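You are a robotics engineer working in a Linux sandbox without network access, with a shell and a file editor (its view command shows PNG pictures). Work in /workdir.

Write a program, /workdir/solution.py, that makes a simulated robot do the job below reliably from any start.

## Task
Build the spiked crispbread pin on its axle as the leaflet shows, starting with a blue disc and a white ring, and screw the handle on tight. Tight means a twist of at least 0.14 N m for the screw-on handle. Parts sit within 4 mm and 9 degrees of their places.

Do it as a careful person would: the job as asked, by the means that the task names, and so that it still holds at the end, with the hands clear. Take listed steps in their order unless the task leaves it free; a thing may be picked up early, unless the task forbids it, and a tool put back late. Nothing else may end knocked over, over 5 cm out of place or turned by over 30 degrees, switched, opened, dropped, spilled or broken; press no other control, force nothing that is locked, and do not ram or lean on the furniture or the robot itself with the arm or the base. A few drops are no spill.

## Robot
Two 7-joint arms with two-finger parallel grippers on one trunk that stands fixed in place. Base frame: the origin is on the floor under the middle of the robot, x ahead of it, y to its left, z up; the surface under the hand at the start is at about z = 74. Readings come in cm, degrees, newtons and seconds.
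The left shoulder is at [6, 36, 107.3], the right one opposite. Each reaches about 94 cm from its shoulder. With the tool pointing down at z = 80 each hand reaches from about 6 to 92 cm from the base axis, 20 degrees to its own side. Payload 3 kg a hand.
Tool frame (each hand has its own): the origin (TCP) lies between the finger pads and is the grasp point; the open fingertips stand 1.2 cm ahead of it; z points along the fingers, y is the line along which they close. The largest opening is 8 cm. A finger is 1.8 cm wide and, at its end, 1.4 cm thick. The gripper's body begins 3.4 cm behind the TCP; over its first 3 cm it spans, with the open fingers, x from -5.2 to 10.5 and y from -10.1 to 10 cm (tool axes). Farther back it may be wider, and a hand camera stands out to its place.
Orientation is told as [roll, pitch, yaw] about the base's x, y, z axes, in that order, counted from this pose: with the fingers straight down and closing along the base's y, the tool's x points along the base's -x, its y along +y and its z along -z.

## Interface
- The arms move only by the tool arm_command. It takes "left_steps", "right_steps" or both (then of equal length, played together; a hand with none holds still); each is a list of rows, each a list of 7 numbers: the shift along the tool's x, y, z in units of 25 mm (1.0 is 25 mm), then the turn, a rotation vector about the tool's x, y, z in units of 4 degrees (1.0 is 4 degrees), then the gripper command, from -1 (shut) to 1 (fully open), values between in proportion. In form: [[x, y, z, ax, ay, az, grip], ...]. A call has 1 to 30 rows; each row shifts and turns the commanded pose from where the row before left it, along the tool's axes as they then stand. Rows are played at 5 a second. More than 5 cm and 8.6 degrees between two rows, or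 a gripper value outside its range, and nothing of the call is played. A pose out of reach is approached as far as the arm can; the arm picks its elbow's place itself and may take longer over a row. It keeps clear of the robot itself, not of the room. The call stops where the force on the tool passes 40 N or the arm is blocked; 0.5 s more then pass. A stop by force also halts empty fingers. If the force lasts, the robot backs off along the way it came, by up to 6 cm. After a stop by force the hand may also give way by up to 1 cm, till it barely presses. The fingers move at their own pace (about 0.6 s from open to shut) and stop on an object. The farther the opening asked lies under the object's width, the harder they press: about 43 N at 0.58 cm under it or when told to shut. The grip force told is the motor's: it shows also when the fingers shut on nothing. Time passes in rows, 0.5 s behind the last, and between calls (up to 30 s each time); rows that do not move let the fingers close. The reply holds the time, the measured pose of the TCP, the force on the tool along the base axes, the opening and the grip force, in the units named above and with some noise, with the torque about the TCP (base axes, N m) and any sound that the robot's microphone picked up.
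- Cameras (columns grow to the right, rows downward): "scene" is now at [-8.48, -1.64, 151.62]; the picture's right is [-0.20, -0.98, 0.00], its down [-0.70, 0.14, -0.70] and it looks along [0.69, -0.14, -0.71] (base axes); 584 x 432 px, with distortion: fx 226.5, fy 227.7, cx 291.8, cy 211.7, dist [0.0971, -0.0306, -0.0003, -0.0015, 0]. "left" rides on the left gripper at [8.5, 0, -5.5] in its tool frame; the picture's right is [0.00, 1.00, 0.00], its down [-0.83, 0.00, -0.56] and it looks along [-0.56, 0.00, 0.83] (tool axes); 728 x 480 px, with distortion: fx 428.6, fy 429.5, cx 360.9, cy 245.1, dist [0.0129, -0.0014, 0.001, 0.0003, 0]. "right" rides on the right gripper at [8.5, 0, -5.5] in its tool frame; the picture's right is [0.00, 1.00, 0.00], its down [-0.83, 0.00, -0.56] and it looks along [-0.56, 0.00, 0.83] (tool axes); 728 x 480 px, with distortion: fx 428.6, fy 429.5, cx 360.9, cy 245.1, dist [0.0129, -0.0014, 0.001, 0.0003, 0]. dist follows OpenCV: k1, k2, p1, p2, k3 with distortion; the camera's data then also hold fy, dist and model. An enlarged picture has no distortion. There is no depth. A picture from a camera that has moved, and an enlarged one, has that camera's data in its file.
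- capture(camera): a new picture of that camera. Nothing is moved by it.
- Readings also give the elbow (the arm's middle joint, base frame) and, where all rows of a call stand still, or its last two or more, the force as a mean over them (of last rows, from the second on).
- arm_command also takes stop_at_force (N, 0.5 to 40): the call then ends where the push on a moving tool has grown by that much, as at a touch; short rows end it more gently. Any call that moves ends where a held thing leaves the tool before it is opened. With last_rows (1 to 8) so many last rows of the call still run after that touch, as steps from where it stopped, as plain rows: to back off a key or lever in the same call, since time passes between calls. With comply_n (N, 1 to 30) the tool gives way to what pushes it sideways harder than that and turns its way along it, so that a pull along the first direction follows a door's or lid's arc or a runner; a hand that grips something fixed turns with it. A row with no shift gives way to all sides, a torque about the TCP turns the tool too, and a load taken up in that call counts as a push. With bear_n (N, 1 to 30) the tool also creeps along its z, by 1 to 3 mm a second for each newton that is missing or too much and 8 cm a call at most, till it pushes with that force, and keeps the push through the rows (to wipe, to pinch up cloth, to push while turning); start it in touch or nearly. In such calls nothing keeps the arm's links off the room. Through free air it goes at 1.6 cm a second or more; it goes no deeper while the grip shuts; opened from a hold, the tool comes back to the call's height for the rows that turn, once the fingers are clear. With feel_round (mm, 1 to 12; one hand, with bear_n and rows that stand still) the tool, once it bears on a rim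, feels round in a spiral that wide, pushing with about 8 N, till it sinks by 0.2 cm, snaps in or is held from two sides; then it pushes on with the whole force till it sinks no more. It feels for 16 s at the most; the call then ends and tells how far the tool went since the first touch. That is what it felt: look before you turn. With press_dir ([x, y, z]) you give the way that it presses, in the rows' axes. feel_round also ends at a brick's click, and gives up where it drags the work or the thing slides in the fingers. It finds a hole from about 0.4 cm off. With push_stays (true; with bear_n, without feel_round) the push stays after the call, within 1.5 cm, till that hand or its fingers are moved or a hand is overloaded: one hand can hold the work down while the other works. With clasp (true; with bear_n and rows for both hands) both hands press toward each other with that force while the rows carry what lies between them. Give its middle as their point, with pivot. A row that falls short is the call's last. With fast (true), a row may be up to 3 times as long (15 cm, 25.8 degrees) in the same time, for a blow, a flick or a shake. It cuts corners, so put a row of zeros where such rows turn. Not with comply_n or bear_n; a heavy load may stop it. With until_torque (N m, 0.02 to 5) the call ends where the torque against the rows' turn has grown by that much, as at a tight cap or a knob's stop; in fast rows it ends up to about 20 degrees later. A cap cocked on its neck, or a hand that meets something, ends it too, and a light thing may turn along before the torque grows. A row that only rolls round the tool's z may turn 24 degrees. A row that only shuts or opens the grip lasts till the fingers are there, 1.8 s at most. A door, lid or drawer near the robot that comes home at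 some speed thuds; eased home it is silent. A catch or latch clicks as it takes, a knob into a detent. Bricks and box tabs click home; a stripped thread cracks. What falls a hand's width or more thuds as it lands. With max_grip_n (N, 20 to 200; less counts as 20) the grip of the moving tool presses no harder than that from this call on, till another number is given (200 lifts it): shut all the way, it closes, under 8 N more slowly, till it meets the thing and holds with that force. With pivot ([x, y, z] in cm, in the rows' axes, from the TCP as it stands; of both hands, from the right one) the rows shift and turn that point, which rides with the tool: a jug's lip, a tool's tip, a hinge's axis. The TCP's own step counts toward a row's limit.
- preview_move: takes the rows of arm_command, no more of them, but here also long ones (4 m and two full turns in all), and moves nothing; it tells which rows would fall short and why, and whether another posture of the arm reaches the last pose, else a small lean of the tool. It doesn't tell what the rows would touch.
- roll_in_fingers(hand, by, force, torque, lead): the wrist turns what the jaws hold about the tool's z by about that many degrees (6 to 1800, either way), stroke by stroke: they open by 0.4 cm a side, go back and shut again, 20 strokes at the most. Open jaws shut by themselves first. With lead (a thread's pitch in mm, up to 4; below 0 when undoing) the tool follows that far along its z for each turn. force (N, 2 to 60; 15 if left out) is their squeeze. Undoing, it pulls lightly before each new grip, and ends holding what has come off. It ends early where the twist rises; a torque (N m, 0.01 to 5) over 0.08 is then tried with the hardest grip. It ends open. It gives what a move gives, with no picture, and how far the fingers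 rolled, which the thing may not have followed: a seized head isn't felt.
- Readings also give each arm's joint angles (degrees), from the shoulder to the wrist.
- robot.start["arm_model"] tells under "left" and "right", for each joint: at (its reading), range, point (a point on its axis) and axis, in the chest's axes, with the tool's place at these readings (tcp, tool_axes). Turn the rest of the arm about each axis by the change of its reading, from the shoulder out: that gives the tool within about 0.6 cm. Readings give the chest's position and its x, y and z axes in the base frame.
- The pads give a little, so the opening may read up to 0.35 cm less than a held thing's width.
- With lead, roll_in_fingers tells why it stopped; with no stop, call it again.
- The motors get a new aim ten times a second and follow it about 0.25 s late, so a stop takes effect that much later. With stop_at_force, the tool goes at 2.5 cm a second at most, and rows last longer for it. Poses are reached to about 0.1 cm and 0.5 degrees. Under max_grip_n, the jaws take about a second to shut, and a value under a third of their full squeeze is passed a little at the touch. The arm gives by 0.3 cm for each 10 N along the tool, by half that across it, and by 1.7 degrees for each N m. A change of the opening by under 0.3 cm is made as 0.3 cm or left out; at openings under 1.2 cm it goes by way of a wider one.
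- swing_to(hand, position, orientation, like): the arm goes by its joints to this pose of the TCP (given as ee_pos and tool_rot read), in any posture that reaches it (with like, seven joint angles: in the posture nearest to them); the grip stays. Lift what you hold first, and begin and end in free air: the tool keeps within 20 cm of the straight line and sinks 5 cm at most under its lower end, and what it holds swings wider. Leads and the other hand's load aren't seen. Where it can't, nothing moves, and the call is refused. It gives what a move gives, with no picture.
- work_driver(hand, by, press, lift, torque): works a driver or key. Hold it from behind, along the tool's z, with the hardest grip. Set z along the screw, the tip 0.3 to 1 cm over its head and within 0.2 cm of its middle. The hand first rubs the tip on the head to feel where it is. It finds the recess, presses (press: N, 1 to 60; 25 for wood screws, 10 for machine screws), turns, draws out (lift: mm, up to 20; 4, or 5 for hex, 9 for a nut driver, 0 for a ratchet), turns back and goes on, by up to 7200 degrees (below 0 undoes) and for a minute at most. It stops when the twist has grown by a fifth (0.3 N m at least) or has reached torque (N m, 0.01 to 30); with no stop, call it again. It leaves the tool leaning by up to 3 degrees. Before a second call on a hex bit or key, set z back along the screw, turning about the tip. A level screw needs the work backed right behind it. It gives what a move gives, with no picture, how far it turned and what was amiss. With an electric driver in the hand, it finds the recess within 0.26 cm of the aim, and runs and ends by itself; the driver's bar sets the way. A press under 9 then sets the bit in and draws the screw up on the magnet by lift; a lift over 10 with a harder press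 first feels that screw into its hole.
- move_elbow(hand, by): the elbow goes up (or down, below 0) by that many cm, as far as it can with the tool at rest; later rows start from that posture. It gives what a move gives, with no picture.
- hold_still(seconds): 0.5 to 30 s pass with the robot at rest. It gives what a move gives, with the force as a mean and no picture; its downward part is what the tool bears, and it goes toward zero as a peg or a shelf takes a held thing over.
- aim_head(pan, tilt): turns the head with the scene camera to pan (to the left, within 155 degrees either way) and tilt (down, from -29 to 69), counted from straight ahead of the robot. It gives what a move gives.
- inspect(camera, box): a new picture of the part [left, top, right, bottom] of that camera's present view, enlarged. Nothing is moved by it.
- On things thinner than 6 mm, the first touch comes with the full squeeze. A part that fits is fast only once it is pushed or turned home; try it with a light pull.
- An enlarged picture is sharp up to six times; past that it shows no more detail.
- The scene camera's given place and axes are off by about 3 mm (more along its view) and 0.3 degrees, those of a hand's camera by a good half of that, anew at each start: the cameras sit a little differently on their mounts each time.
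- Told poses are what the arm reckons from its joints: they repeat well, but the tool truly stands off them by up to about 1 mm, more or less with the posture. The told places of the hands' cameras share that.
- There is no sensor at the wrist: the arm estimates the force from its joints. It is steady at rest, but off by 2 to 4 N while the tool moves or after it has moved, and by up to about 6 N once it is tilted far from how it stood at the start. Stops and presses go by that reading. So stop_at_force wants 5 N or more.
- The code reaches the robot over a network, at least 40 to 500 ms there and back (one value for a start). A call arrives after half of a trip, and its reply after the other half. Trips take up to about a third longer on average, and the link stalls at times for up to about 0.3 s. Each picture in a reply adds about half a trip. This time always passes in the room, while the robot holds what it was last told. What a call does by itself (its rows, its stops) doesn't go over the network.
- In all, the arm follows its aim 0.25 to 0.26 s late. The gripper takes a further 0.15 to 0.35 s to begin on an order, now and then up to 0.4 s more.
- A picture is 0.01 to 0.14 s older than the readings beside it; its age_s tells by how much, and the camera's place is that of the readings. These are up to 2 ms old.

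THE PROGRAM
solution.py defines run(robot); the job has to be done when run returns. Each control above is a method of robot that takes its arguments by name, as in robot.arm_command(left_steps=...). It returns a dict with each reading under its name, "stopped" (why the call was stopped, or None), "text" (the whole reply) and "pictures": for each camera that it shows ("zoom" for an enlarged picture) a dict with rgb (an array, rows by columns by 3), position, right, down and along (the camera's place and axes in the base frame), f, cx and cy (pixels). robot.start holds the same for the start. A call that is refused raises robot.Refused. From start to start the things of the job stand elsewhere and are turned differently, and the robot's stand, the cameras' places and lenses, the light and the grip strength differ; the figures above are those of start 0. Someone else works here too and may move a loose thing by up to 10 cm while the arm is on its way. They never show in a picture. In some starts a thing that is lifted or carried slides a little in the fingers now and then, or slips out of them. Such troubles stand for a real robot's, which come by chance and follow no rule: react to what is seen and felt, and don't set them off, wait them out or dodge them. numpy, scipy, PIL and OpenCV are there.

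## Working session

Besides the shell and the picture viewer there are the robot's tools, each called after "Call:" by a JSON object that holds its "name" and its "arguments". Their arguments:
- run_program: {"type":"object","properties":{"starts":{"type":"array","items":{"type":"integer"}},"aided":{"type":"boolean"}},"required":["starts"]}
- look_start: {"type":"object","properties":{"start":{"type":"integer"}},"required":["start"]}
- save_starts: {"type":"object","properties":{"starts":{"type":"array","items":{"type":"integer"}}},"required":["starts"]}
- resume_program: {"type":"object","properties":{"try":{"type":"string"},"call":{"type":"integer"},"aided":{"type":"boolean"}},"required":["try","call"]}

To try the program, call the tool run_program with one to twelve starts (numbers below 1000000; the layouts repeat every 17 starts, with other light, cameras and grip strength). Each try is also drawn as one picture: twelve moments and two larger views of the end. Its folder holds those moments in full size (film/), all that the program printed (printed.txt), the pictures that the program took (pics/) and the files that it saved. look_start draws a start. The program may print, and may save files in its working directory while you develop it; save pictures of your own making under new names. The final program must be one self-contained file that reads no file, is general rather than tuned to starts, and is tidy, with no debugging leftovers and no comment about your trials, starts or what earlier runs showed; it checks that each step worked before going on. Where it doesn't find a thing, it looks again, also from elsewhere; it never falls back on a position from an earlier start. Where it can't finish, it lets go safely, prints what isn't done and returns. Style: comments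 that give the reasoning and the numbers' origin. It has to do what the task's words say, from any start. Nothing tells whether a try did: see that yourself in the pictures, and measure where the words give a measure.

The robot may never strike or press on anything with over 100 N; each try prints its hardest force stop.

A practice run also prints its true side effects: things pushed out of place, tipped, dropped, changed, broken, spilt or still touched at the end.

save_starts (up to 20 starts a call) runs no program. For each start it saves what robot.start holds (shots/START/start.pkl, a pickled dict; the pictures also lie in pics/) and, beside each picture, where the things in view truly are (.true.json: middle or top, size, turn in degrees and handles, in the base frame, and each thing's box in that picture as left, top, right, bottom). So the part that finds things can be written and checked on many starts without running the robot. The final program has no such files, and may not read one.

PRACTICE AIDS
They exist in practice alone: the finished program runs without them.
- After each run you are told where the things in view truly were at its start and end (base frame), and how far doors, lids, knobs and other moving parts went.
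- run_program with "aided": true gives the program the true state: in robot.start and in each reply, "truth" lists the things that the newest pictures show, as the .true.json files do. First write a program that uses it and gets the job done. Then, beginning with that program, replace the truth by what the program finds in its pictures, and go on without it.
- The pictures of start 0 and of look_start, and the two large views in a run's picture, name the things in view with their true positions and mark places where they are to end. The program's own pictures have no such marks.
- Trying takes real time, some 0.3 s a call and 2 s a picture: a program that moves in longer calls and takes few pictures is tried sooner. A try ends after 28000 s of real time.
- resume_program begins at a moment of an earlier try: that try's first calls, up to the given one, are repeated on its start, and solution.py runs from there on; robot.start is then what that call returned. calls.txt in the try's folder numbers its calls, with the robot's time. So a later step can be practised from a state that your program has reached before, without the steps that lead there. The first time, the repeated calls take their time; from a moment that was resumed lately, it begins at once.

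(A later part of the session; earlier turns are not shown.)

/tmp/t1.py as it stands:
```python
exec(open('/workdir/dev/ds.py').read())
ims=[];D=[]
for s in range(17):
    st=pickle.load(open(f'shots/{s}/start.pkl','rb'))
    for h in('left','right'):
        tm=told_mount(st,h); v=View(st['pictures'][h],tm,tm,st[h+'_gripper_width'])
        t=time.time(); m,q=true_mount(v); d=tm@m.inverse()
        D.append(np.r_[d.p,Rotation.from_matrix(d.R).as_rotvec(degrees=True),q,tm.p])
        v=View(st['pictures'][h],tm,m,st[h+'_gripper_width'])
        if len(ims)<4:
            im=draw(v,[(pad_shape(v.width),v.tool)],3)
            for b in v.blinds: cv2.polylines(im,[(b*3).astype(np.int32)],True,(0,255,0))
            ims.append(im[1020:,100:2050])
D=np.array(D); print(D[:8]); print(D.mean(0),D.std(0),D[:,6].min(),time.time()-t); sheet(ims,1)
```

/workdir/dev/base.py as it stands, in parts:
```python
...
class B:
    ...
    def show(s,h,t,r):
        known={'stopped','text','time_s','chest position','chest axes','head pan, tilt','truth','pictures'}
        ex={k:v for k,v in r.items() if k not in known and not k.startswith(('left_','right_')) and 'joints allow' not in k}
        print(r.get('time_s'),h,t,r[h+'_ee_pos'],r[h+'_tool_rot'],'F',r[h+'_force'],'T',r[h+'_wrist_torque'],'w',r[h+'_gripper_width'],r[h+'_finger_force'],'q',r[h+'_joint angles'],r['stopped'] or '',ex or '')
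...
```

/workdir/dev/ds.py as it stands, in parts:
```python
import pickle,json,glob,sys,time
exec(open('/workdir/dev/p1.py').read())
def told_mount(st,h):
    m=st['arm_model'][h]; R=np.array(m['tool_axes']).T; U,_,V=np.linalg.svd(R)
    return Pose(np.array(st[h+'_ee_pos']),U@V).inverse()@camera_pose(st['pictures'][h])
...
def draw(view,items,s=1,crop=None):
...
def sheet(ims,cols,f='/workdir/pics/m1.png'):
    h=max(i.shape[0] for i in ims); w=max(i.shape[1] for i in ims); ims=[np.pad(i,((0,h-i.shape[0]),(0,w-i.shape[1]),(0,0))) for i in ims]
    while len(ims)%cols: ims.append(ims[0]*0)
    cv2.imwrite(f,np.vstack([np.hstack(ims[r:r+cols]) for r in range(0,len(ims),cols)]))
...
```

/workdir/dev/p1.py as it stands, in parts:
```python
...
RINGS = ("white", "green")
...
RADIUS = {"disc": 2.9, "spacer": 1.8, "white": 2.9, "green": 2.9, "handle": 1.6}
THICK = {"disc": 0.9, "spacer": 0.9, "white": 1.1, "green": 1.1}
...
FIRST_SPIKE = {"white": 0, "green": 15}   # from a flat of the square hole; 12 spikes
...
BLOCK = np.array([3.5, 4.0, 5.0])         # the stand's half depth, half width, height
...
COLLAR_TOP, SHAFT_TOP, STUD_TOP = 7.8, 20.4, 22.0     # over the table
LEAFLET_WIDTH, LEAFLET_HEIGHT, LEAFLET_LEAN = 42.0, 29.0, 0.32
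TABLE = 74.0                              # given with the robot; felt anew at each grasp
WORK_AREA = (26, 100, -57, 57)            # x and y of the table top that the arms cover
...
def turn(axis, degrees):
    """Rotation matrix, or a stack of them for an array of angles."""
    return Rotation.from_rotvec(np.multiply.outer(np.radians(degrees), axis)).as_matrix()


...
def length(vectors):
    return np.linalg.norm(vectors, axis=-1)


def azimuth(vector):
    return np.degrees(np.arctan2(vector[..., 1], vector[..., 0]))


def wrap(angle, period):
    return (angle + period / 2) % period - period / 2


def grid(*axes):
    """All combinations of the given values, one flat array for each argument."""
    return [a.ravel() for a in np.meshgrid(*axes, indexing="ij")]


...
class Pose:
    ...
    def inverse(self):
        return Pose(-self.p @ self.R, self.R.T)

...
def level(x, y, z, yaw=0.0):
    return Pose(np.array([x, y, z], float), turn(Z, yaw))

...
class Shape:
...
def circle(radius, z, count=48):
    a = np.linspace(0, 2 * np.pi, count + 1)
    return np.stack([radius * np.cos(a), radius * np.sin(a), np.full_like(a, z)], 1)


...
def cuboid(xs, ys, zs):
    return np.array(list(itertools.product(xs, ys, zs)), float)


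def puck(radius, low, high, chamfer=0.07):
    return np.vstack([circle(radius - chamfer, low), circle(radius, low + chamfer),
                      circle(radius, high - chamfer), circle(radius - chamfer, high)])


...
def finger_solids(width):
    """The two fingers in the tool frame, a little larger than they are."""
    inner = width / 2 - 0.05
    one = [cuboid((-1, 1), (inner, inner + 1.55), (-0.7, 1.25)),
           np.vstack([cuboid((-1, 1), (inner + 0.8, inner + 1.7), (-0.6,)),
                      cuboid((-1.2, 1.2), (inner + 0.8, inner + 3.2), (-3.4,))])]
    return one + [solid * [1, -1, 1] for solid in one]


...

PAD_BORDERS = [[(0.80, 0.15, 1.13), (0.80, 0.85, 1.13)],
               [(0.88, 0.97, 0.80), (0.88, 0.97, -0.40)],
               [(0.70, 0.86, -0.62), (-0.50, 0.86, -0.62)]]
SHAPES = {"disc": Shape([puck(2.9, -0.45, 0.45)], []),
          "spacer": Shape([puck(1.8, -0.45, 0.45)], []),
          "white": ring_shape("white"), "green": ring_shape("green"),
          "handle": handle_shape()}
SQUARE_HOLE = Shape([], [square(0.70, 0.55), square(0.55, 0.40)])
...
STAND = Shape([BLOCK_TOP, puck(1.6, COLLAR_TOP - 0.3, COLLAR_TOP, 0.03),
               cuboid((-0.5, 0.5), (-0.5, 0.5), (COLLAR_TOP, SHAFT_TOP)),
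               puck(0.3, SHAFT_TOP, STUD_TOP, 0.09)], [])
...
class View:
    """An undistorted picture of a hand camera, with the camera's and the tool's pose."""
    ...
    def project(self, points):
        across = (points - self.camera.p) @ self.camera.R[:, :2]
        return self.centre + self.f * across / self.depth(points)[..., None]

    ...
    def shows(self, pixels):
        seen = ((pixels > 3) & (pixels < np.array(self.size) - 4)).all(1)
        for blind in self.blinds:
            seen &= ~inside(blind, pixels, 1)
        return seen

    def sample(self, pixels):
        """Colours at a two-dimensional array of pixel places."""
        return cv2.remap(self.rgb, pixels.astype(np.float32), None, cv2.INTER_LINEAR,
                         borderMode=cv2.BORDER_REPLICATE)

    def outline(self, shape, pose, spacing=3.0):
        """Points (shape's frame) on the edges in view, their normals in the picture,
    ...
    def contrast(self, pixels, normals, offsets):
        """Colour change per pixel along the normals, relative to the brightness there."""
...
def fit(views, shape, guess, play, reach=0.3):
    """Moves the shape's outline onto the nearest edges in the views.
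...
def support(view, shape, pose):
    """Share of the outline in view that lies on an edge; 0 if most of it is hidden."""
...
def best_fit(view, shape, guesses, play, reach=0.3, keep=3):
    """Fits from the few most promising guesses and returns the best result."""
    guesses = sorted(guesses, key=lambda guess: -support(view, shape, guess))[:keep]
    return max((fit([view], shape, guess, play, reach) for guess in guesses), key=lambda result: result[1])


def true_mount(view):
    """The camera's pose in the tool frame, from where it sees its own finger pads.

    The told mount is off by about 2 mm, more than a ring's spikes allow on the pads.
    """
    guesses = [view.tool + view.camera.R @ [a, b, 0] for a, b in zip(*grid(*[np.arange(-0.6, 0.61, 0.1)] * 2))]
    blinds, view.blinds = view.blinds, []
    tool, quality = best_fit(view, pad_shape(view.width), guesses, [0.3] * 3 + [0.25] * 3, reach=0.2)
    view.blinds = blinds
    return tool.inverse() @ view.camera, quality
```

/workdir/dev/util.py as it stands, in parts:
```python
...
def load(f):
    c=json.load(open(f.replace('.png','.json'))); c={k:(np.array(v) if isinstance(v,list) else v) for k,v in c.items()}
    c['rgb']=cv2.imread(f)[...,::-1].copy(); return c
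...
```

View /workdir/pics/m1.png

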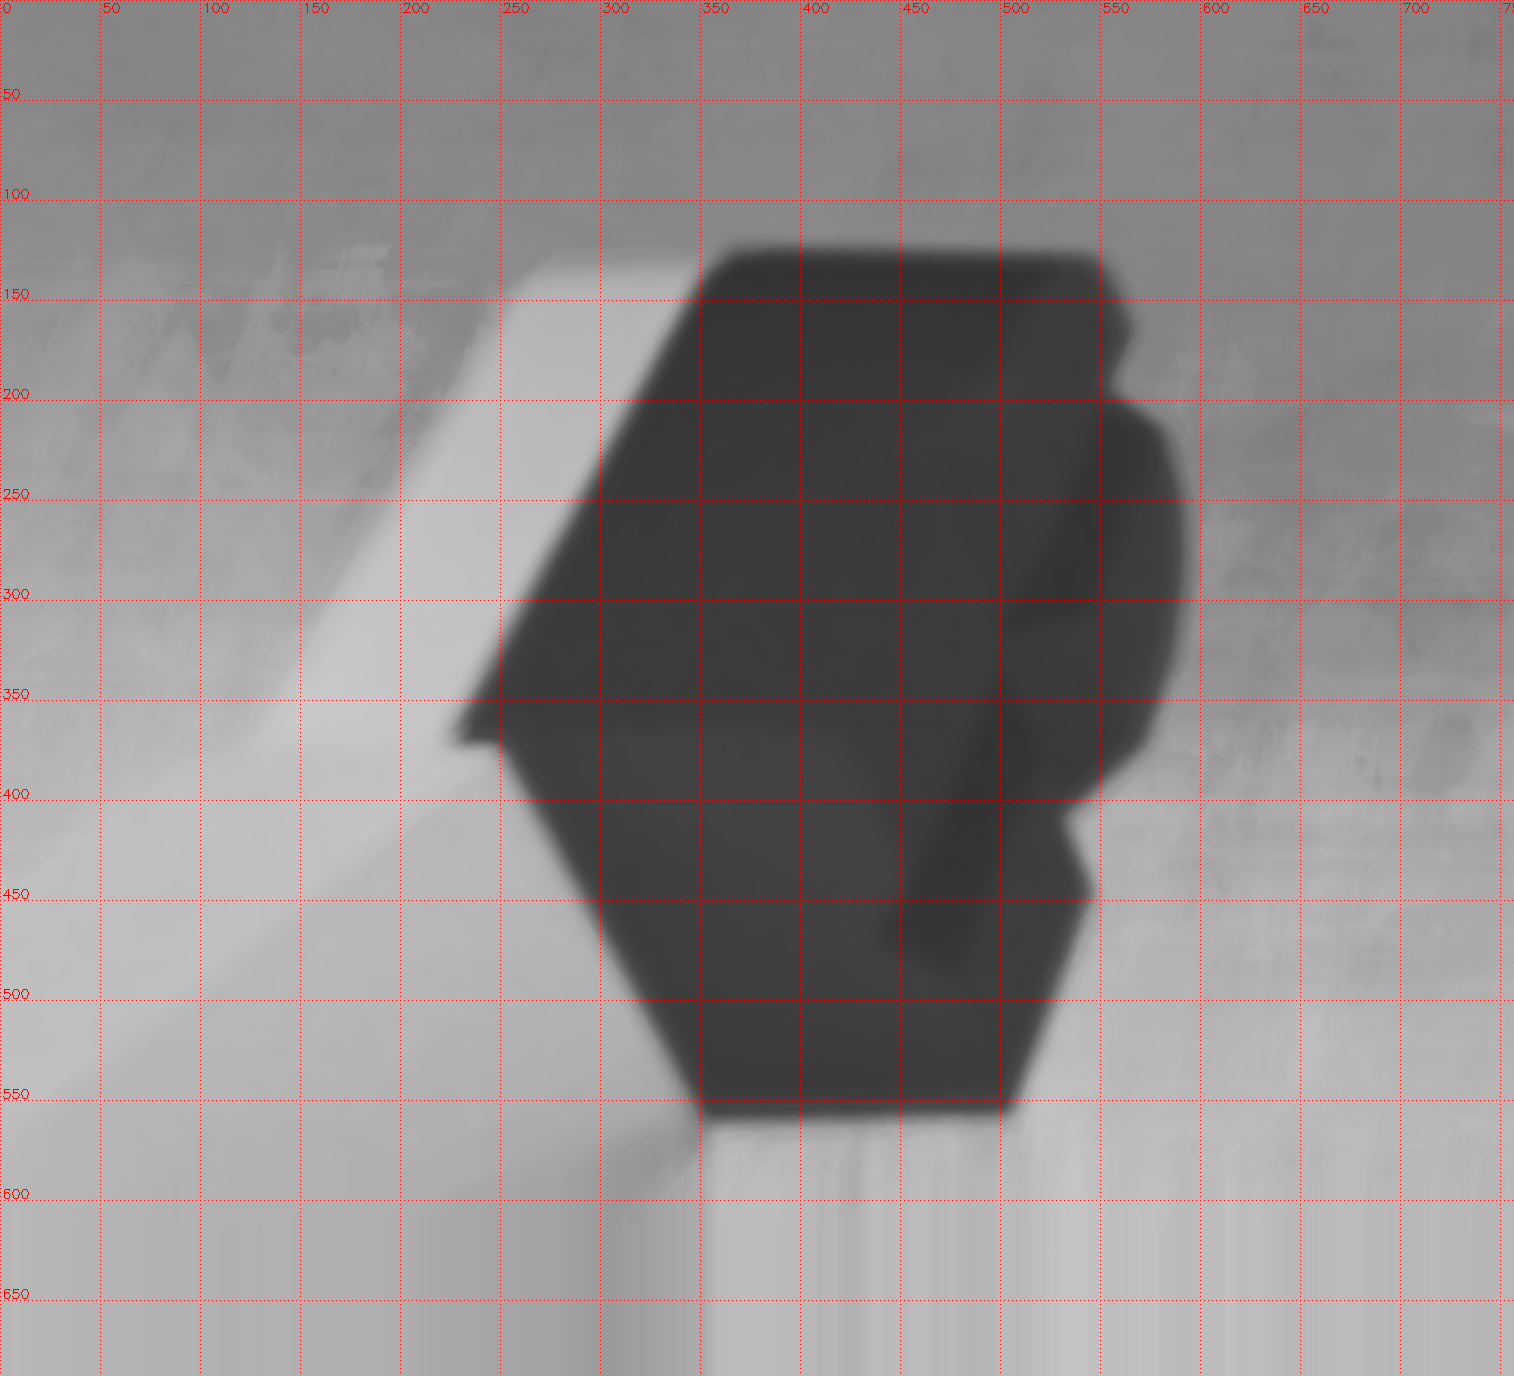

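```bash
cd /workdir && cat > /tmp/t3.py <<'E'
import numpy as np
TM=np.load('/tmp/pad.npz')['TM']; R,p=TM[:,:3],TM[:,3]
P={'A':(708,246,.88),'B':(1102,256,.88),'C':(450,743,.88),'D':(502,745,.88),'E':(706,1121,-.88),'F':(1014,1113,-.88),'G':(1094,885,-.88)}
for k,(u,v,x) in P.items():
    a=-.72+(u-.5)/2/1720; b=.2+(v-.5)/2/1720; d=R@[a,b,1]; q=p+d*(x-p[0])/d[0]; q[1]=-q[1]-4; print(k,np.round(q,3))
E
python3 /tmp/t3.py
```

```text
A [0.88  0.992 1.011]
B [ 0.88  -0.131  0.976]
C [ 0.88   0.965 -0.535]
D [ 0.88   0.835 -0.541]
E [-0.88   0.852 -0.526]
F [-0.88   0.016 -0.504]
G [-0.88   0.018  0.162]
```

```bash
cd /workdir && python3 - <<'E'
import numpy as np,re
TM=np.load('/tmp/pad.npz')['TM']; R,p=TM[:,:3],TM[:,3]
def bp(u,v,x):
    a=-.72+(u-.5)/2/1720; b=.2+(v-.5)/2/1720; d=R@[a,b,1]; q=p+d*(x-p[0])/d[0]; q[1]=-q[1]-4; return tuple(float(t) for t in np.round(q,2))
print(bp(740,246.5,.67),bp(1090,255.5,.67))
E
python3 - <<'E'
import re
s=open('/workdir/dev/p1.py').read()
a=s.index('PAD_BORDERS = ['); b=s.index('SHAPES = {')
s=s[:a]+'''# Tool frame, y from the pad's face; the mean of what many hand cameras show.
PAD_BORDERS = [[(0.67, 1.00, 1.18), (0.67, 0.01, 1.14)],
               [(0.88, 0.99, 0.85), (0.88, 0.965, -0.50)],
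               [(0.85, 0.835, -0.54), (-0.88, 0.85, -0.525), (-0.88, 0.015, -0.505), (-0.88, 0.02, 0.15)]]
'''+s[b:]
s=s.replace('''cuboid((-1, 1), (inner, inner + 1.55), (-0.7, 1.25))''','''cuboid((-0.95, 0.95), (inner, inner + 1.6), (-0.6, 1.15))''')
s=s.replace('np.arange(-0.6, 0.61, 0.1)','np.arange(-0.8, 0.81, 0.08)')
open('/workdir/dev/p1.py','w').write(s)
E
python3 /tmp/t1.py
cat > /tmp/t4.py <<'E'
exec(open('/workdir/dev/ds.py').read())
ims=[]
for s in (0,4,5,9,11,12,15,16):
    st,log=pickle.load(open(f'runs/007_start{s}/log.pkl','rb'))
    ax=np.array([t for l in log for t in l[3] if t['name']=='pin axle'][0]['centre'])
    A=[l for l in log if l[0]=='axle']; h=A[0][1]; tm=told_mount(st,h)
    ms=[true_mount(View(p,tm,tm,7.99)) for p in [st['pictures'][h]]+[l[2] for l in log if l[1]==h and l[0] in('near','far')]]
    print(s,h,[(m.p-tm.p,round(q,2)) for m,q in ms])
    for m in (tm,ms[1][0]):
        V=[View(l[2],tm,m,7.99) for l in A]; g=level(ax[0]+.1,ax[1]-.1,74)
        r=[fit([v],STAND,g,[1,1,0.05,0,0,3],.5) for v in V]+[fit(V[::2],STAND,g,[1,1,1,0,0,3],.5)]
        print('   ',*[f'{p.p-[ax[0],ax[1],74]} {azimuth(p.R[:,0]):.1f} q{q:.2f} |' for p,q in r])
    if s in(0,5): ims+=[draw(v,[(STAND,r[-1][0])],2,(230,0,500,470)) for v in V[:2]]
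sheet(ims,4,'pics/m2.png')
E
python3 /tmp/t4.py
```

```text
(0.67, 1.04, 1.19) (0.67, 0.01, 1.16)
[[ 0.3  -0.19 -0.16  0.11  0.01 -0.07  1.    8.53  0.02 -5.51]
 [-0.18  0.09  0.14  0.1  -0.01 -0.03  0.99  8.52 -0.05 -5.52]
 [-0.    0.31  0.23 -0.12  0.01  0.07  1.    8.49  0.02 -5.5 ]
 [ 0.06  0.22  0.04 -0.01 -0.    0.01  1.    8.57  0.02 -5.54]
 [-0.58  0.69 -0.32 -0.   -0.    0.01  0.51  8.51 -0.01 -5.52]
 [ 0.05 -0.07 -0.24  0.05 -0.   -0.02  0.98  8.49  0.02 -5.55]
 [-0.09  0.06 -0.07  0.08  0.01 -0.05  1.    8.53  0.01 -5.55]
 [-0.03 -0.22  0.29  0.05 -0.02 -0.03  0.99  8.53 -0.05 -5.53]]
[-0.03  0.01  0.01  0.02 -0.   -0.01  0.97  8.51  0.   -5.53] [0.15 0.18 0.14 0.08 0.01 0.05 0.1  0.03 0.03 0.02] 0.5095659547617318 0.24939823150634766
0 right [(array([ 0.18, -0.1 , -0.14]), np.float64(0.99)), (array([ 0.18, -0.1 , -0.14]), np.float64(0.99)), (array([ 0.17, -0.09, -0.14]), np.float64(1.0))]
    [ 0.16  0.05 -0.07] -0.1 q0.94 | [-0.12  0.04 -0.07] -0.1 q0.98 | [-0.14 -0.25 -0.08] -0.0 q0.96 | [ 0.03 -0.23  0.18] -0.1 q0.48 |
    [ 0.01 -0.01 -0.04] -0.1 q0.96 | [-0.06 -0.12 -0.06] -0.1 q0.99 | [ 0.03 -0.19 -0.05] -0.1 q0.98 | [ 0.02 -0.02 -0.1 ] -0.1 q0.69 |
4 right [(array([ 0.2 ,  0.24, -0.01]), np.float64(1.0)), (array([ 0.2 ,  0.24, -0.01]), np.float64(1.0)), (array([ 0.2 ,  0.24, -0.02]), np.float64(1.0))]
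    [ 0.21 -0.19 -0.04] 0.0 q0.98 | [ 0.22  0.21 -0.03] -0.1 q0.95 | [-0.16  0.24 -0.05] -0.1 q0.96 | [ 0.03 -0.2   0.35] 0.1 q0.48 |
    [ 0.    0.05 -0.03] 0.0 q0.97 | [-0.02  0.   -0.03] -0.1 q0.95 | [ 0.04 -0.   -0.04] -0.0 q0.97 | [ 0.03  0.03 -0.13] -0.0 q0.89 |
5 right [(array([-0.12,  0.02,  0.01]), np.float64(1.0)), (array([-0.12,  0.02,  0.01]), np.float64(1.0)), (array([-0.12,  0.02,  0.01]), np.float64(1.0))]
    [-0.02 -0.06 -0.01] -0.1 q0.96 | [-0.06 -0.1  -0.03] -0.0 q0.95 | [-0.05 -0.14 -0.03] 0.0 q0.96 | [-0.03 -0.07  0.02] -0.1 q0.95 |
    [ 0.1  -0.06 -0.02] -0.0 q0.95 | [-0.05  0.02 -0.04] 0.0 q0.96 | [-0.17 -0.13 -0.03] 0.1 q0.97 | [-0.02 -0.1   0.27] 0.0 q0.82 |
9 right [(array([-0.05,  0.05,  0.09]), np.float64(0.99)), (array([-0.05,  0.05,  0.09]), np.float64(0.99)), (array([-0.05,  0.05,  0.09]), np.float64(1.0))]
    [-0.12 -0.13 -0.06] -0.0 q0.96 | [-0.06 -0.24 -0.05] -0.0 q0.98 | [ 0.02 -0.13 -0.05] 0.0 q0.97 | [-0.04 -0.12 -0.3 ] -0.0 q0.95 |
    [-0.08 -0.08 -0.09] 0.0 q0.97 | [-0.11 -0.21 -0.07] -0.0 q0.99 | [-0.01 -0.18 -0.06] 0.1 q0.96 | [-0.05 -0.09 -0.26] 0.0 q0.72 |
11 right [(array([-0.13,  0.09, -0.02]), np.float64(0.99)), (array([-0.13,  0.09, -0.02]), np.float64(1.0)), (array([-0.13,  0.09, -0.02]), np.float64(1.0))]
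    [-0.15 -0.03 -0.04] -0.2 q0.97 | [-0.06 -0.13 -0.04] -0.2 q0.98 | [ 0.03 -0.06 -0.07] -0.2 q0.98 | [-0.03 -0.05 -0.32] -0.2 q0.95 |
    [-0.02  0.04 -0.03] -0.1 q0.97 | [-0.13 -0.   -0.04] -0.2 q0.98 | [-0.09 -0.13 -0.06] -0.2 q0.98 | [-0.04  0.04  0.01] -0.1 q0.71 |
12 right [(array([ 0.09, -0.03, -0.21]), np.float64(1.0)), (array([ 0.09, -0.03, -0.21]), np.float64(0.99)), (array([ 0.09, -0.03, -0.21]), np.float64(1.0))]
    [ 0.02 -0.09 -0.07] -0.2 q0.94 | [-0.01 -0.   -0.07] -0.1 q0.93 | [-0.17 -0.03 -0.04] -0.1 q0.89 | [-0.06 -0.09 -0.06] -0.1 q0.73 |
    [-0.05 -0.13 -0.08] -0.2 q0.98 | [ 0.   -0.07 -0.09] -0.1 q0.98 | [-0.1  -0.03 -0.07] -0.1 q0.96 | [-0.06 -0.13 -0.07] -0.2 q0.84 |
15 right [(array([ 0.17,  0.07, -0.16]), np.float64(1.0)), (array([ 0.17,  0.07, -0.16]), np.float64(1.0)), (array([ 0.17,  0.06, -0.16]), np.float64(0.98))]
    [ 0.21 -0.05 -0.07] -0.0 q0.97 | [ 0.2   0.18 -0.08] -0.0 q0.90 | [-0.09  0.17 -0.06] 0.1 q0.98 | [ 0.08 -0.03  0.2 ] 0.0 q0.51 |
    [0.06 0.03 0.  ] -0.0 q0.98 | [ 0.11  0.03 -0.01] -0.1 q0.96 | [ 0.06  0.08 -0.02] 0.0 q0.97 | [ 0.06  0.06 -0.03] -0.0 q0.98 |
16 right [(array([ 0.03, -0.11,  0.06]), np.float64(0.99)), (array([ 0.03, -0.11,  0.06]), np.float64(1.0)), (array([ 0.03, -0.11,  0.06]), np.float64(1.0))]
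    [ 0.11  0.11 -0.  ] 0.0 q0.97 | [-0.03  0.08 -0.02] 0.0 q0.96 | [-0.02 -0.03 -0.04] 0.0 q0.96 | [0.07 0.11 0.1 ] -0.0 q0.68 |
    [ 0.06 -0.01 -0.03] 0.0 q0.97 | [ 0.09  0.03 -0.05] 0.0 q0.95 | [ 0.03  0.09 -0.06] 0.0 q0.96 | [ 0.06 -0.01 -0.05] 0.0 q0.79 |
```

View /workdir/pics/m2.png

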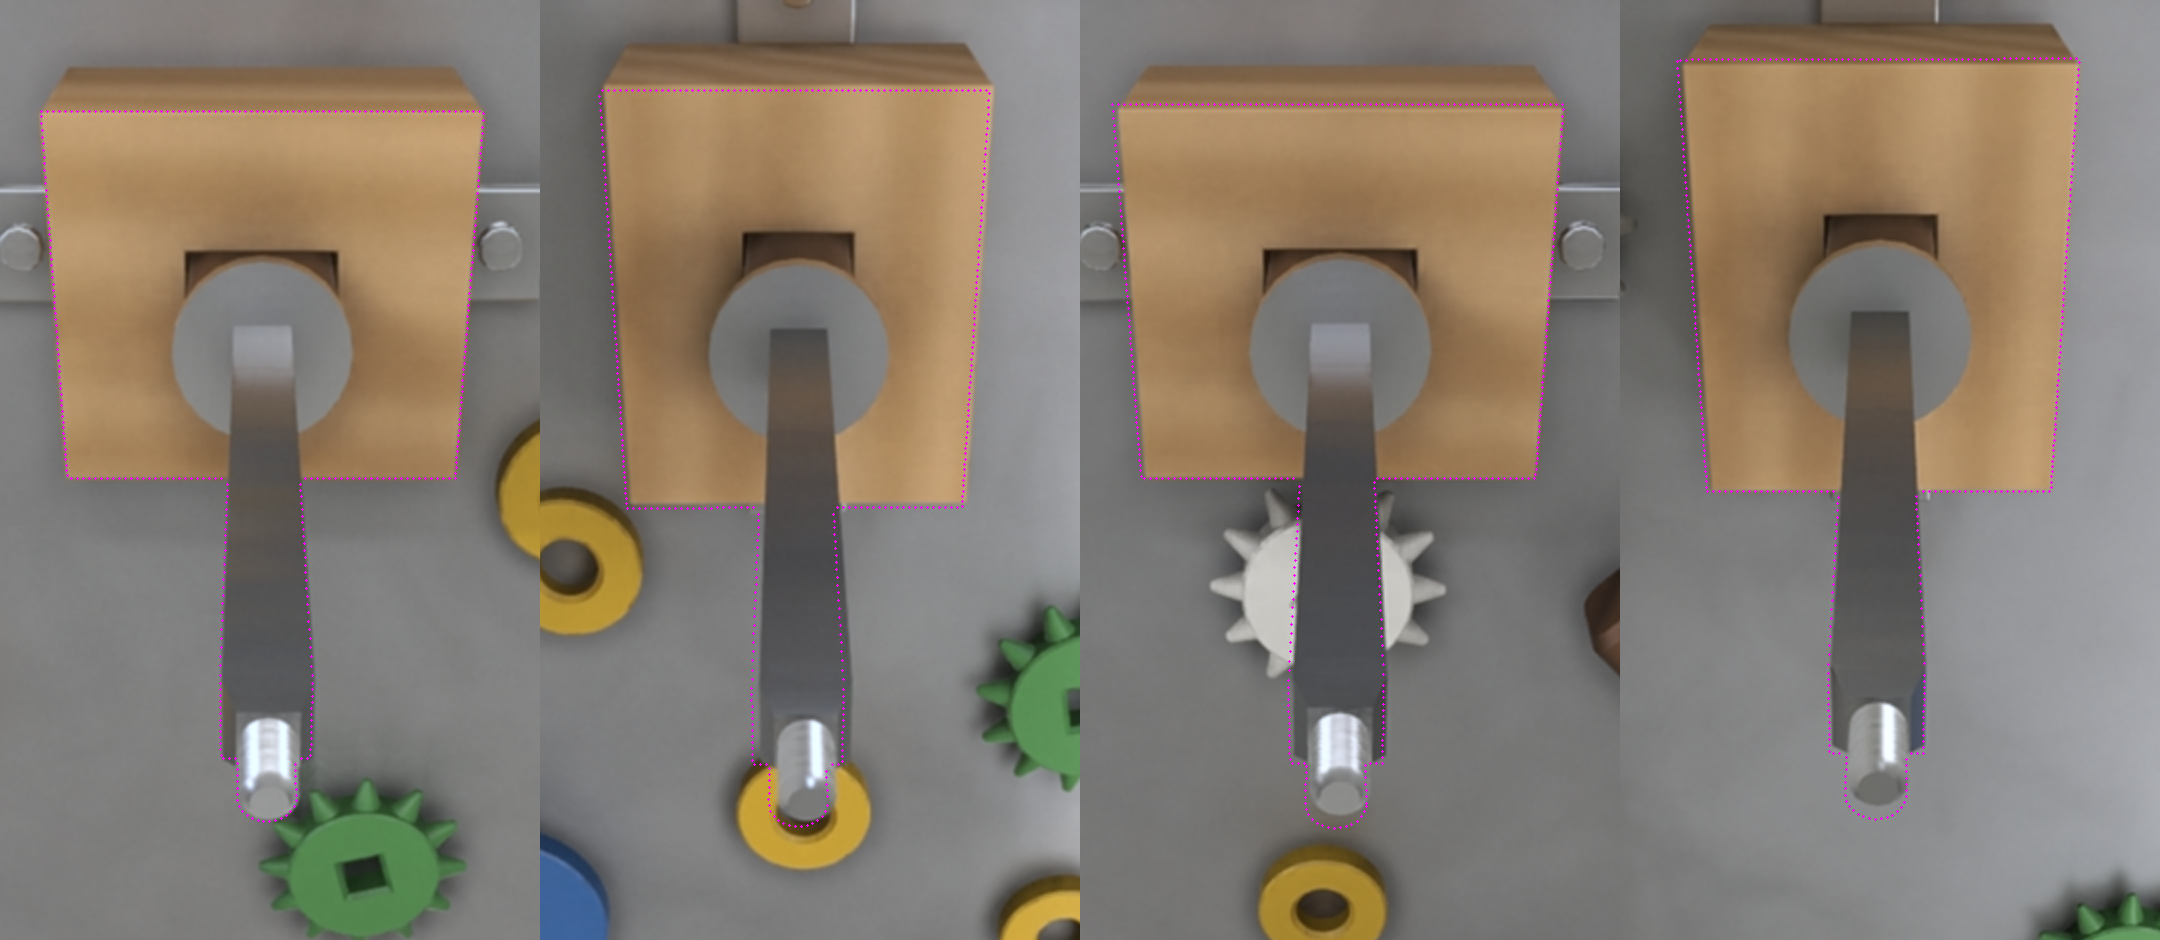

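```bash
cd /workdir && python3 - <<'E'
s=open('/workdir/dev/p1.py').read()
s=s.replace('[[(0.67, 1.00, 1.18), (0.67, 0.01, 1.14)]','[[(0.67, 1.00, 1.19), (0.67, 0.01, 1.16)]')
s=s.replace('[0.3] * 3 + [0.25] * 3, reach=0.2)','[0.3] * 3 + [0.25] * 3, 0.2, keep=12)')
s+='''
# ---------------------------------------------------------------- finding things


@dataclass(eq=False)
class Part:
    kind: str
    pose: Pose
    distance: float     # from the camera that placed it; nearer is truer


def colours(rgb):
    """Which pixels have each part's colour. The limits lie halfway between the logarithms
    of red/green and blue/green that the parts and the grey table show."""
    red, blue = np.log(rgb[..., 0] / rgb[..., 1]), np.log(rgb[..., 2] / rgb[..., 1])
    yellow = (red > 0) & (blue < -0.45 - 0.9 * red)
    return {"disc": (red < -0.15) & (blue > 0.12),
            "green": (red < -0.17) & (blue < -0.17),
            "white": (abs(red) < 0.15) & (abs(blue) < 0.2),
            "spacer": yellow,
            "wood": (red > 0.14) & (blue < -0.12) & ~yellow}


class Plan:
    """A view redrawn as seen from straight above, true to scale at the height z."""
    SCALE = 7       # pixels to the cm: four across the narrow end of a spike

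    def __init__(self, view, z, hidden=()):
        x, y = np.meshgrid(np.arange(*WORK_AREA[:2], 1 / self.SCALE),
                           np.arange(*WORK_AREA[2:], 1 / self.SCALE), indexing="ij")
        points = np.stack([x, y, np.full_like(x, z)], -1)
        pixels = view.project(points).astype(np.float32)
        clear = np.ones(view.size[::-1], np.uint8)
        for hull in view.blinds + [view.hull(solid) for solid in hidden]:
            cv2.fillConvexPoly(clear, np.round(hull).astype(np.int32), 0)
        seen = cv2.remap(clear, pixels, None, cv2.INTER_NEAREST) & (view.depth(points) > 2)
        left, top, width, height = cv2.boundingRect(seen)
        cut = np.s_[top:top + max(height, 2), left:left + max(width, 2)]
        self.points, self.seen, self.rgb = points[cut], seen[cut] > 0, view.sample(pixels[cut])
        self.colours = {name: mask & self.seen for name, mask in colours(self.rgb).items()}

    def over_band(self, image, inner, outer, waves=0):
        """Mean over a ring round each place; with waves, of the pattern that repeats so often."""
        reach = int(outer * self.SCALE) + 1
        x, y = np.mgrid[-reach:reach + 1, -reach:reach + 1] / self.SCALE
        band = (np.hypot(x, y) >= inner) & (np.hypot(x, y) <= outer)
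        kernel = band * np.exp(1j * waves * np.arctan2(y, x)) / band.sum()
        mean = cv2.filter2D(image.astype(np.float32), -1, kernel.real)
        return mean + 1j * cv2.filter2D(image.astype(np.float32), -1, kernel.imag) if waves else mean

    def peaks(self, score, least):
        score = score + 1e-4 * cv2.GaussianBlur(score, (0, 0), 3)
        top = (score == ndimage.maximum_filter(score, 2 * self.SCALE + 1)) & (score > least)
        return sorted(zip(*np.nonzero(top)), key=lambda place: -score[place])[:16]

    def wood_patches(self):
        """The points of each wood-coloured patch, with its area in square cm."""
        mask = cv2.morphologyEx(self.colours["wood"].astype(np.uint8), cv2.MORPH_OPEN, np.ones((5, 5)))
        count, labels = cv2.connectedComponents(mask)
        patches = [self.points[labels == label] for label in range(1, count)]
        return [(patch, len(patch) / self.SCALE ** 2) for patch in patches]


def has_colour(view, kind, pose):
    """Whether the top face of a flat part at this pose shows the colour of its kind."""
    pixels = view.project(pose(circle(1.4, THICK[kind] / 2)))
    pixels = pixels[view.shows(pixels)]
    return len(pixels) > 10 and colours(view.sample(pixels[None]))[kind].mean() > 0.55


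def turn_to_hole(view, pose):
    """The spikes repeat every 30 degrees; the square hole tells which of three turns is true."""
    turns = [pose @ level(0, 0, 0, yaw) for yaw in (0, 30, 60)]
    return max(turns, key=lambda turned: hole_contrast(view, turned))


def hole_contrast(view, pose):
    points, normals, _ = view.outline(SQUARE_HOLE, pose, spacing=1.0)
    if not len(points):
        return 0.0
    offsets = np.tile([-1.0, 0, 1], (len(points), 1))
    return np.sqrt(view.contrast(view.project(pose(points)), normals, offsets)).mean()


def lying_handle(middle, heading, roll):
    """It rests on the ferrule's rim and its far end, so that end dips a little."""
    half_height = np.hypot(1.4 * np.cos(np.radians(roll)), 1.0 * np.sin(np.radians(roll)))
    dip = np.degrees((1.6 - half_height) / 6.3)
    return Pose(np.array([middle[0], middle[1], TABLE + (1.6 + half_height) / 2]),
                turn(Z, heading) @ turn(Y, 90 + dip) @ turn(Z, roll))


ON_TABLE = [1, 1, 0.05, 0, 0, 15]       # the play of a part that lies flat


def find_handle(view, patch):
    """Fits the handle to a brown patch: lying either way round and on any side, or standing."""
    middle = patch.mean(0)
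    heading = azimuth(np.linalg.svd((patch - middle)[:, :2], full_matrices=False)[2][0])
    lying = [lying_handle(middle, heading + end, roll) for end in (0, 180) for roll in (0, 90)]
    sight = middle - view.camera.p
    foot = view.camera.p + sight * (TABLE + 3.5 - view.camera.p[2]) / sight[2]
    standing = [level(*foot, yaw) for yaw in range(0, 180, 45)]
    results = [fit([view], SHAPES["handle"], guess, [1, 1, 0.05, 0, 0, 20], 0.8) for guess in lying + standing]
    results.sort(key=lambda result: -result[1])
    return best_fit(view, SHAPES["handle"], [pose for pose, _ in results[:3]], [1, 1, 0.1, 2, 2, 20])


def find_parts(view, hidden):
    """The loose parts that the view shows outside the hidden solids."""
    plan = Plan(view, TABLE + 0.7, hidden)
    found = []
    for kind in ("disc", "spacer"):
        radius, mask = RADIUS[kind], plan.colours[kind]
        score = plan.over_band(mask, 1.0, radius) - plan.over_band(mask, radius + 0.1, radius + 0.8)
        for place in plan.peaks(score, 0.4):
            guess = level(*plan.points[place][:2], TABLE + THICK[kind] / 2)
            found.append((kind, *fit([view], SHAPES[kind], guess, ON_TABLE[:5] + [0], 0.5)))

    # White differs too little from the table's sheen, so rings are found by their twelve spikes.
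    logs = np.log(plan.rgb)
    for kind, image in (("white", logs.mean(2)), ("green", 2 * logs[..., 1] - logs[..., 0] - logs[..., 2])):
        spikes = plan.over_band(image, 2.25, 2.8, waves=12)
        for place in plan.peaks(abs(spikes) * (plan.over_band(plan.colours[kind], 1, 1.9) > 0.7), 0.02):
            yaw = np.degrees(np.angle(spikes[place])) / 12 - FIRST_SPIKE[kind]
            guesses = [level(*plan.points[place][:2], TABLE + 0.55, yaw + half) for half in (0, 15)]
            pose, quality = best_fit(view, SHAPES[kind], guesses, ON_TABLE, keep=1)
            found.append((kind, turn_to_hole(view, pose), quality))

    found = [(kind, pose, quality) for kind, pose, quality in found if has_colour(view, kind, pose)]
    found += [("handle", *find_handle(view, patch)) for patch, area in plan.wood_patches() if 7 < area < 45]
    parts = []
    for kind, pose, quality in sorted(found, key=lambda result: -result[2]):
        if quality > GOOD_FIT and all(length(pose.p - part.pose.p) > 2.5 for part in parts):
            parts.append(Part(kind, pose, length(pose.p - view.camera.p)))
    return parts


GOOD_FIT = 0.55


def find_stand(view):
    """The stand's pose on the table and how well it fits; None if no block is in view."""
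    results = []
    for patch, area in Plan(view, TABLE + BLOCK[2]).wood_patches():
        if 25 < area < 130:
            guesses = [level(*(patch.mean(0)[:2] + shift), TABLE)
                       for shift in zip(*grid(*[np.arange(-3.5, 3.6, 0.35)] * 2))]
            results.append(best_fit(view, STAND, guesses, [1, 1, 0, 0, 0, 3], 0.5, keep=5))
    return max(results, key=lambda result: result[1], default=None)


def leaflet_face(across, up):
    """A point of the leaflet's face in its frame, whose origin is the middle of its foot."""
    return np.stack([LEAFLET_LEAN * up, across, up], -1)


def find_leaflet(views, stand):
    """Where the bright sheet begins: along its foot and up the lower parts of its sides."""
    half = LEAFLET_WIDTH / 2
    along, up = np.linspace(-half + 1, half - 1, 21), np.linspace(1, 8, 8)
    rim = np.vstack([leaflet_face(along, 0 * along), leaflet_face(0 * up - half, up), leaflet_face(0 * up + half, up)])
    inward = np.vstack([leaflet_face(0 * along, 1 + 0 * along), np.tile(Y, (8, 1)), np.tile(-Y, (8, 1))])
    best = np.array([stand.p[0] + 23, stand.p[1], 0])
    for spans, counts in (((14, 24, 12), (41, 49, 13)), ((1, 1.5, 2), (11, 11, 9))):
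        tries = best + np.stack(grid(*[np.linspace(-s, s, n) for s, n in zip(spans, counts)]), 1)
        axes, feet = turn(Z, tries[:, 2]), np.column_stack([tries[:, :2], np.full(len(tries), TABLE)])
        total, seen_count = 0, 0
        for view in views:
            bright, seen = [], True
            for depth in (0.3, 1.2, 2.0, -0.4, -1.2, -2.0):
                pixels = view.project(feet[:, None] + (rim + depth * inward) @ axes.transpose(0, 2, 1))
                bright.append(np.log(view.sample(pixels).max(2)))
                seen = seen & ((pixels > 0) & (pixels < view.size)).all(2)
            step = np.minimum(bright[0], np.max(bright[1:3], 0)) - np.max(bright[3:], 0)
            total, seen_count = total + (np.clip(step / 0.2, 0, 1) * seen).sum(1), seen_count + seen.sum(1)
        best = tries[total.argmax()]
    return level(*best[:2], TABLE, best[2]), total.max() / max(seen_count[total.argmax()], 1)


def stand_solids(stand, stack_top):
    solids = [cuboid(*zip(-BLOCK * [1, 1, 0] - 0.3, BLOCK + 0.3)), puck(0.9, 0, STUD_TOP + 0.3),
              puck(3.2, COLLAR_TOP - 0.5, stack_top - TABLE + 0.3)]
    return [stand(solid) for solid in solids]


def leaflet_solid(leaflet):
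    return leaflet(leaflet_face(*grid([-LEAFLET_WIDTH / 2, LEAFLET_WIDTH / 2], [-0.3, 12])))
'''
open('/workdir/dev/p1.py','w').write(s)
E
cat >> dev/ds.py <<'E'
KIND={'end disc':'disc','white spiked ring':'white','green spiked ring':'green','ring spacer':'spacer','screw-on handle':'handle','pin axle':'axle'}
LEAF={0:(105.1,-8.4,-93),3:(102.7,7.2,-89),4:(99.1,.8,-93),5:(95.3,-13.5,-88),9:(91.8,-8.8,-95),11:(103.1,7.5,-93),12:(90.1,-19.9,-87),15:(93.8,-11.6,-92),16:(105,9.5,-90)}
def things(i):
    T={}
    for c in ['scene','left','right']:
        for t in json.load(open(f'/workdir/shots/{i}/pics/000_{c}.true.json'))['things']: T[(t['name'],tuple(t['centre']))]=t
    return list(T.values())
def part_yaw(p): return azimuth(p.pose.R[:,2] if p.kind=='handle' else p.pose.R[:,0])
E
cat > /tmp/t5.py <<'E'
exec(open('/workdir/dev/ds.py').read())
ims=[]
for s in (0,4,5,9,11,12,15,16):
    st,log=pickle.load(open(f'runs/007_start{s}/log.pkl','rb')); T=things(s)
    ax=np.array([t for t in T if t['name']=='pin axle'][0]['centre'])
    M={}
    for l in log:
        if l[0]=='near': tm=told_mount(st,l[1]); M[l[1]]=(tm,true_mount(View(l[2],tm,tm,7.99))[0])
    V=[View(l[2],*M[l[1]],7.99) for l in log if l[0] in('near','far')]
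    t0=time.time(); R=[find_stand(v) for v in V]; t1=time.time()
    print(s,'stand',[r and f'{(r[0].p-ax)[:2]} {r[1]:.2f}' for r in R],f'{t1-t0:.1f}s')
    stand=level(ax[0],ax[1],74); lf,q=find_leaflet(V[2:],stand); L=LEAF[s]
    print('  leaflet',(lf.inverse()(np.array([L[0],L[1],74])))[:2],round(azimuth(lf.R[:,0])-L[2]-90,1),round(q,2),f'{time.time()-t1:.1f}s')
    seen=set(); t0=time.time(); E=[]
    for v in V:
        P=find_parts(v,stand_solids(stand,81.8)+[leaflet_solid(lf)])
        for p in P:
            i=min(range(len(T)),key=lambda i:length((T[i]['centre']-p.pose.p)[:2])); t=T[i]; e=length((t['centre']-p.pose.p)[:2]); seen.add(i)
            dy=wrap(part_yaw(p)-t['yaw'],360 if p.kind=='handle' else 90) if p.kind in RINGS+('handle',) else 0
            q=support(v,SHAPES[p.kind],p.pose); E.append((e,q))
            if e>.45 or KIND[t['name']]!=p.kind or abs(dy)>4 or q<.75: print('   !',p.kind,p.pose.p,t['name'],round(e,2),round(dy,1),round(q,2),round(p.distance))
        if s in(0,12): ims.append(draw(v,[(SHAPES[p.kind],p.pose) for p in P]+[(Shape([leaflet_face(*grid([-21,21],[0,20]))],[]),lf)])[::1,::1])
    print('  missing',[(T[i]['name'],T[i]['centre']) for i in range(len(T)) if i not in seen and 'axle' not in T[i]['name']],np.mean(E,0),f'{time.time()-t0:.1f}s')
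sheet([ims[i] for i in(2,3,6,7)],2)
E
python3 /tmp/t5.py
```

```text
0 stand [None, None, '[-0.07  7.98] 0.41', '[-0.01 -0.09] 0.95'] 1.1s
  leaflet [8.89 0.37] 0.0 0.81 1.3s
   ! handle [ 79.25 -30.07  75.29] screw-on handle 0.36 178.8 0.92 48
  missing [] [0.13 0.98] 3.5s
4 stand [None, None, '[-0.12  3.36] 0.54', '[-0.03  0.02] 0.98'] 1.1s
  leaflet [9.31 0.15] -1.0 0.95 1.3s
   ! handle [ 80.87 -25.74  75.31] screw-on handle 0.31 176.4 0.98 48
  missing [] [0.14 0.98] 3.3s
5 stand ['[-6.13  0.09] 0.00', '[-2.16 -3.18] 0.44', None, '[ 0.05 -0.05] 0.98'] 1.5s
  leaflet [ 8.9  -0.11] 0.0 0.91 1.3s
  missing [] [0.11 0.97] 3.2s
9 stand ['[-5.93  0.81] 0.00', '[-2.43 -3.26] 0.49', None, '[-0.2  -0.18] 0.98'] 1.5s
  leaflet [9.43 0.19] -1.0 0.94 1.3s
  missing [] [0.2  0.98] 3.2s
11 stand [None, None, '[ 0.07 -0.06] 0.99', '[-0.05 -0.06] 1.00'] 1.1s
  leaflet [9.01 0.05] -0.5 0.92 1.2s
   ! handle [ 87.38 -28.83  75.51] screw-on handle 0.79 -1.0 0.82 52
  missing [('white spiked ring', [54.6, 0.1, 74.5])] [0.16 0.97] 3.1s
12 stand ['[-4.83  1.32] 0.00', '[-0.14 -2.57] 0.45', None, '[-0.07 -0.15] 0.98'] 1.5s
  leaflet [ 9.41 -0.01] -0.5 0.86 1.2s
   ! handle [ 68.44 -18.28  75.46] screw-on handle 1.25 179.6 0.73 42
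  missing [] [0.18 0.98] 3.2s
15 stand ['[-5.84  0.84] 0.00', '[-2.23 -3.98] 0.39', None, '[ 0.01 -0.06] 0.95'] 1.5s
  leaflet [ 9.12 -0.12] -1.0 0.92 1.3s
   ! handle [71.42 -5.04 75.51] screw-on handle 2.0 -2.5 0.61 52
   ! handle [71.26 -5.02 75.33] screw-on handle 1.85 175.6 0.71 48
  missing [('white spiked ring', [65.8, -28.6, 74.5])] [0.28 0.96] 3.1s
16 stand [None, None, '[-0.04  0.04] 0.99', '[ 0.   -0.03] 0.99'] 1.1s
  leaflet [ 8.8  -0.12] -0.5 0.8 1.3s
  missing [] [0.08 0.98] 3.1s
```

```bash
cd /workdir && cat > /tmp/t6.py <<'E'
exec(open('/workdir/dev/ds.py').read())
ims=[]
for s in (0,4,5,9,11,12,15,16):
    st,log=pickle.load(open(f'runs/007_start{s}/log.pkl','rb')); T=things(s)
    M={}
    for l in log:
        if l[0]=='near': tm=told_mount(st,l[1]); M[l[1]]=(tm,true_mount(View(l[2],tm,tm,7.99))[0])
    V=[View(l[2],*M[l[1]],7.99) for l in log if l[0] in('near','far')]
    for t in T:
        if 'handle' in t['name'] or (s,t['centre'][0]) in((11,54.6),(15,65.8)):
            for v in V:
                u=v.project(np.array(t['centre'])).astype(int)
                if (u>10).all() and u[0]<718 and u[1]<470:
                    it=[(SHAPES['handle'],lying_handle(t['centre'],t['yaw'],0))] if 'handle' in t['name'] else []
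                    ims.append(draw(v,it,3,(max(u[0]-50,0),max(u[1]-50,0),u[0]+50,u[1]+50))); cv2.putText(ims[-1],str(s),(3,14),0,.5,(0,0,255))
sheet(ims,5)
E
python3 /tmp/t6.py
```

```text
(no output)
```

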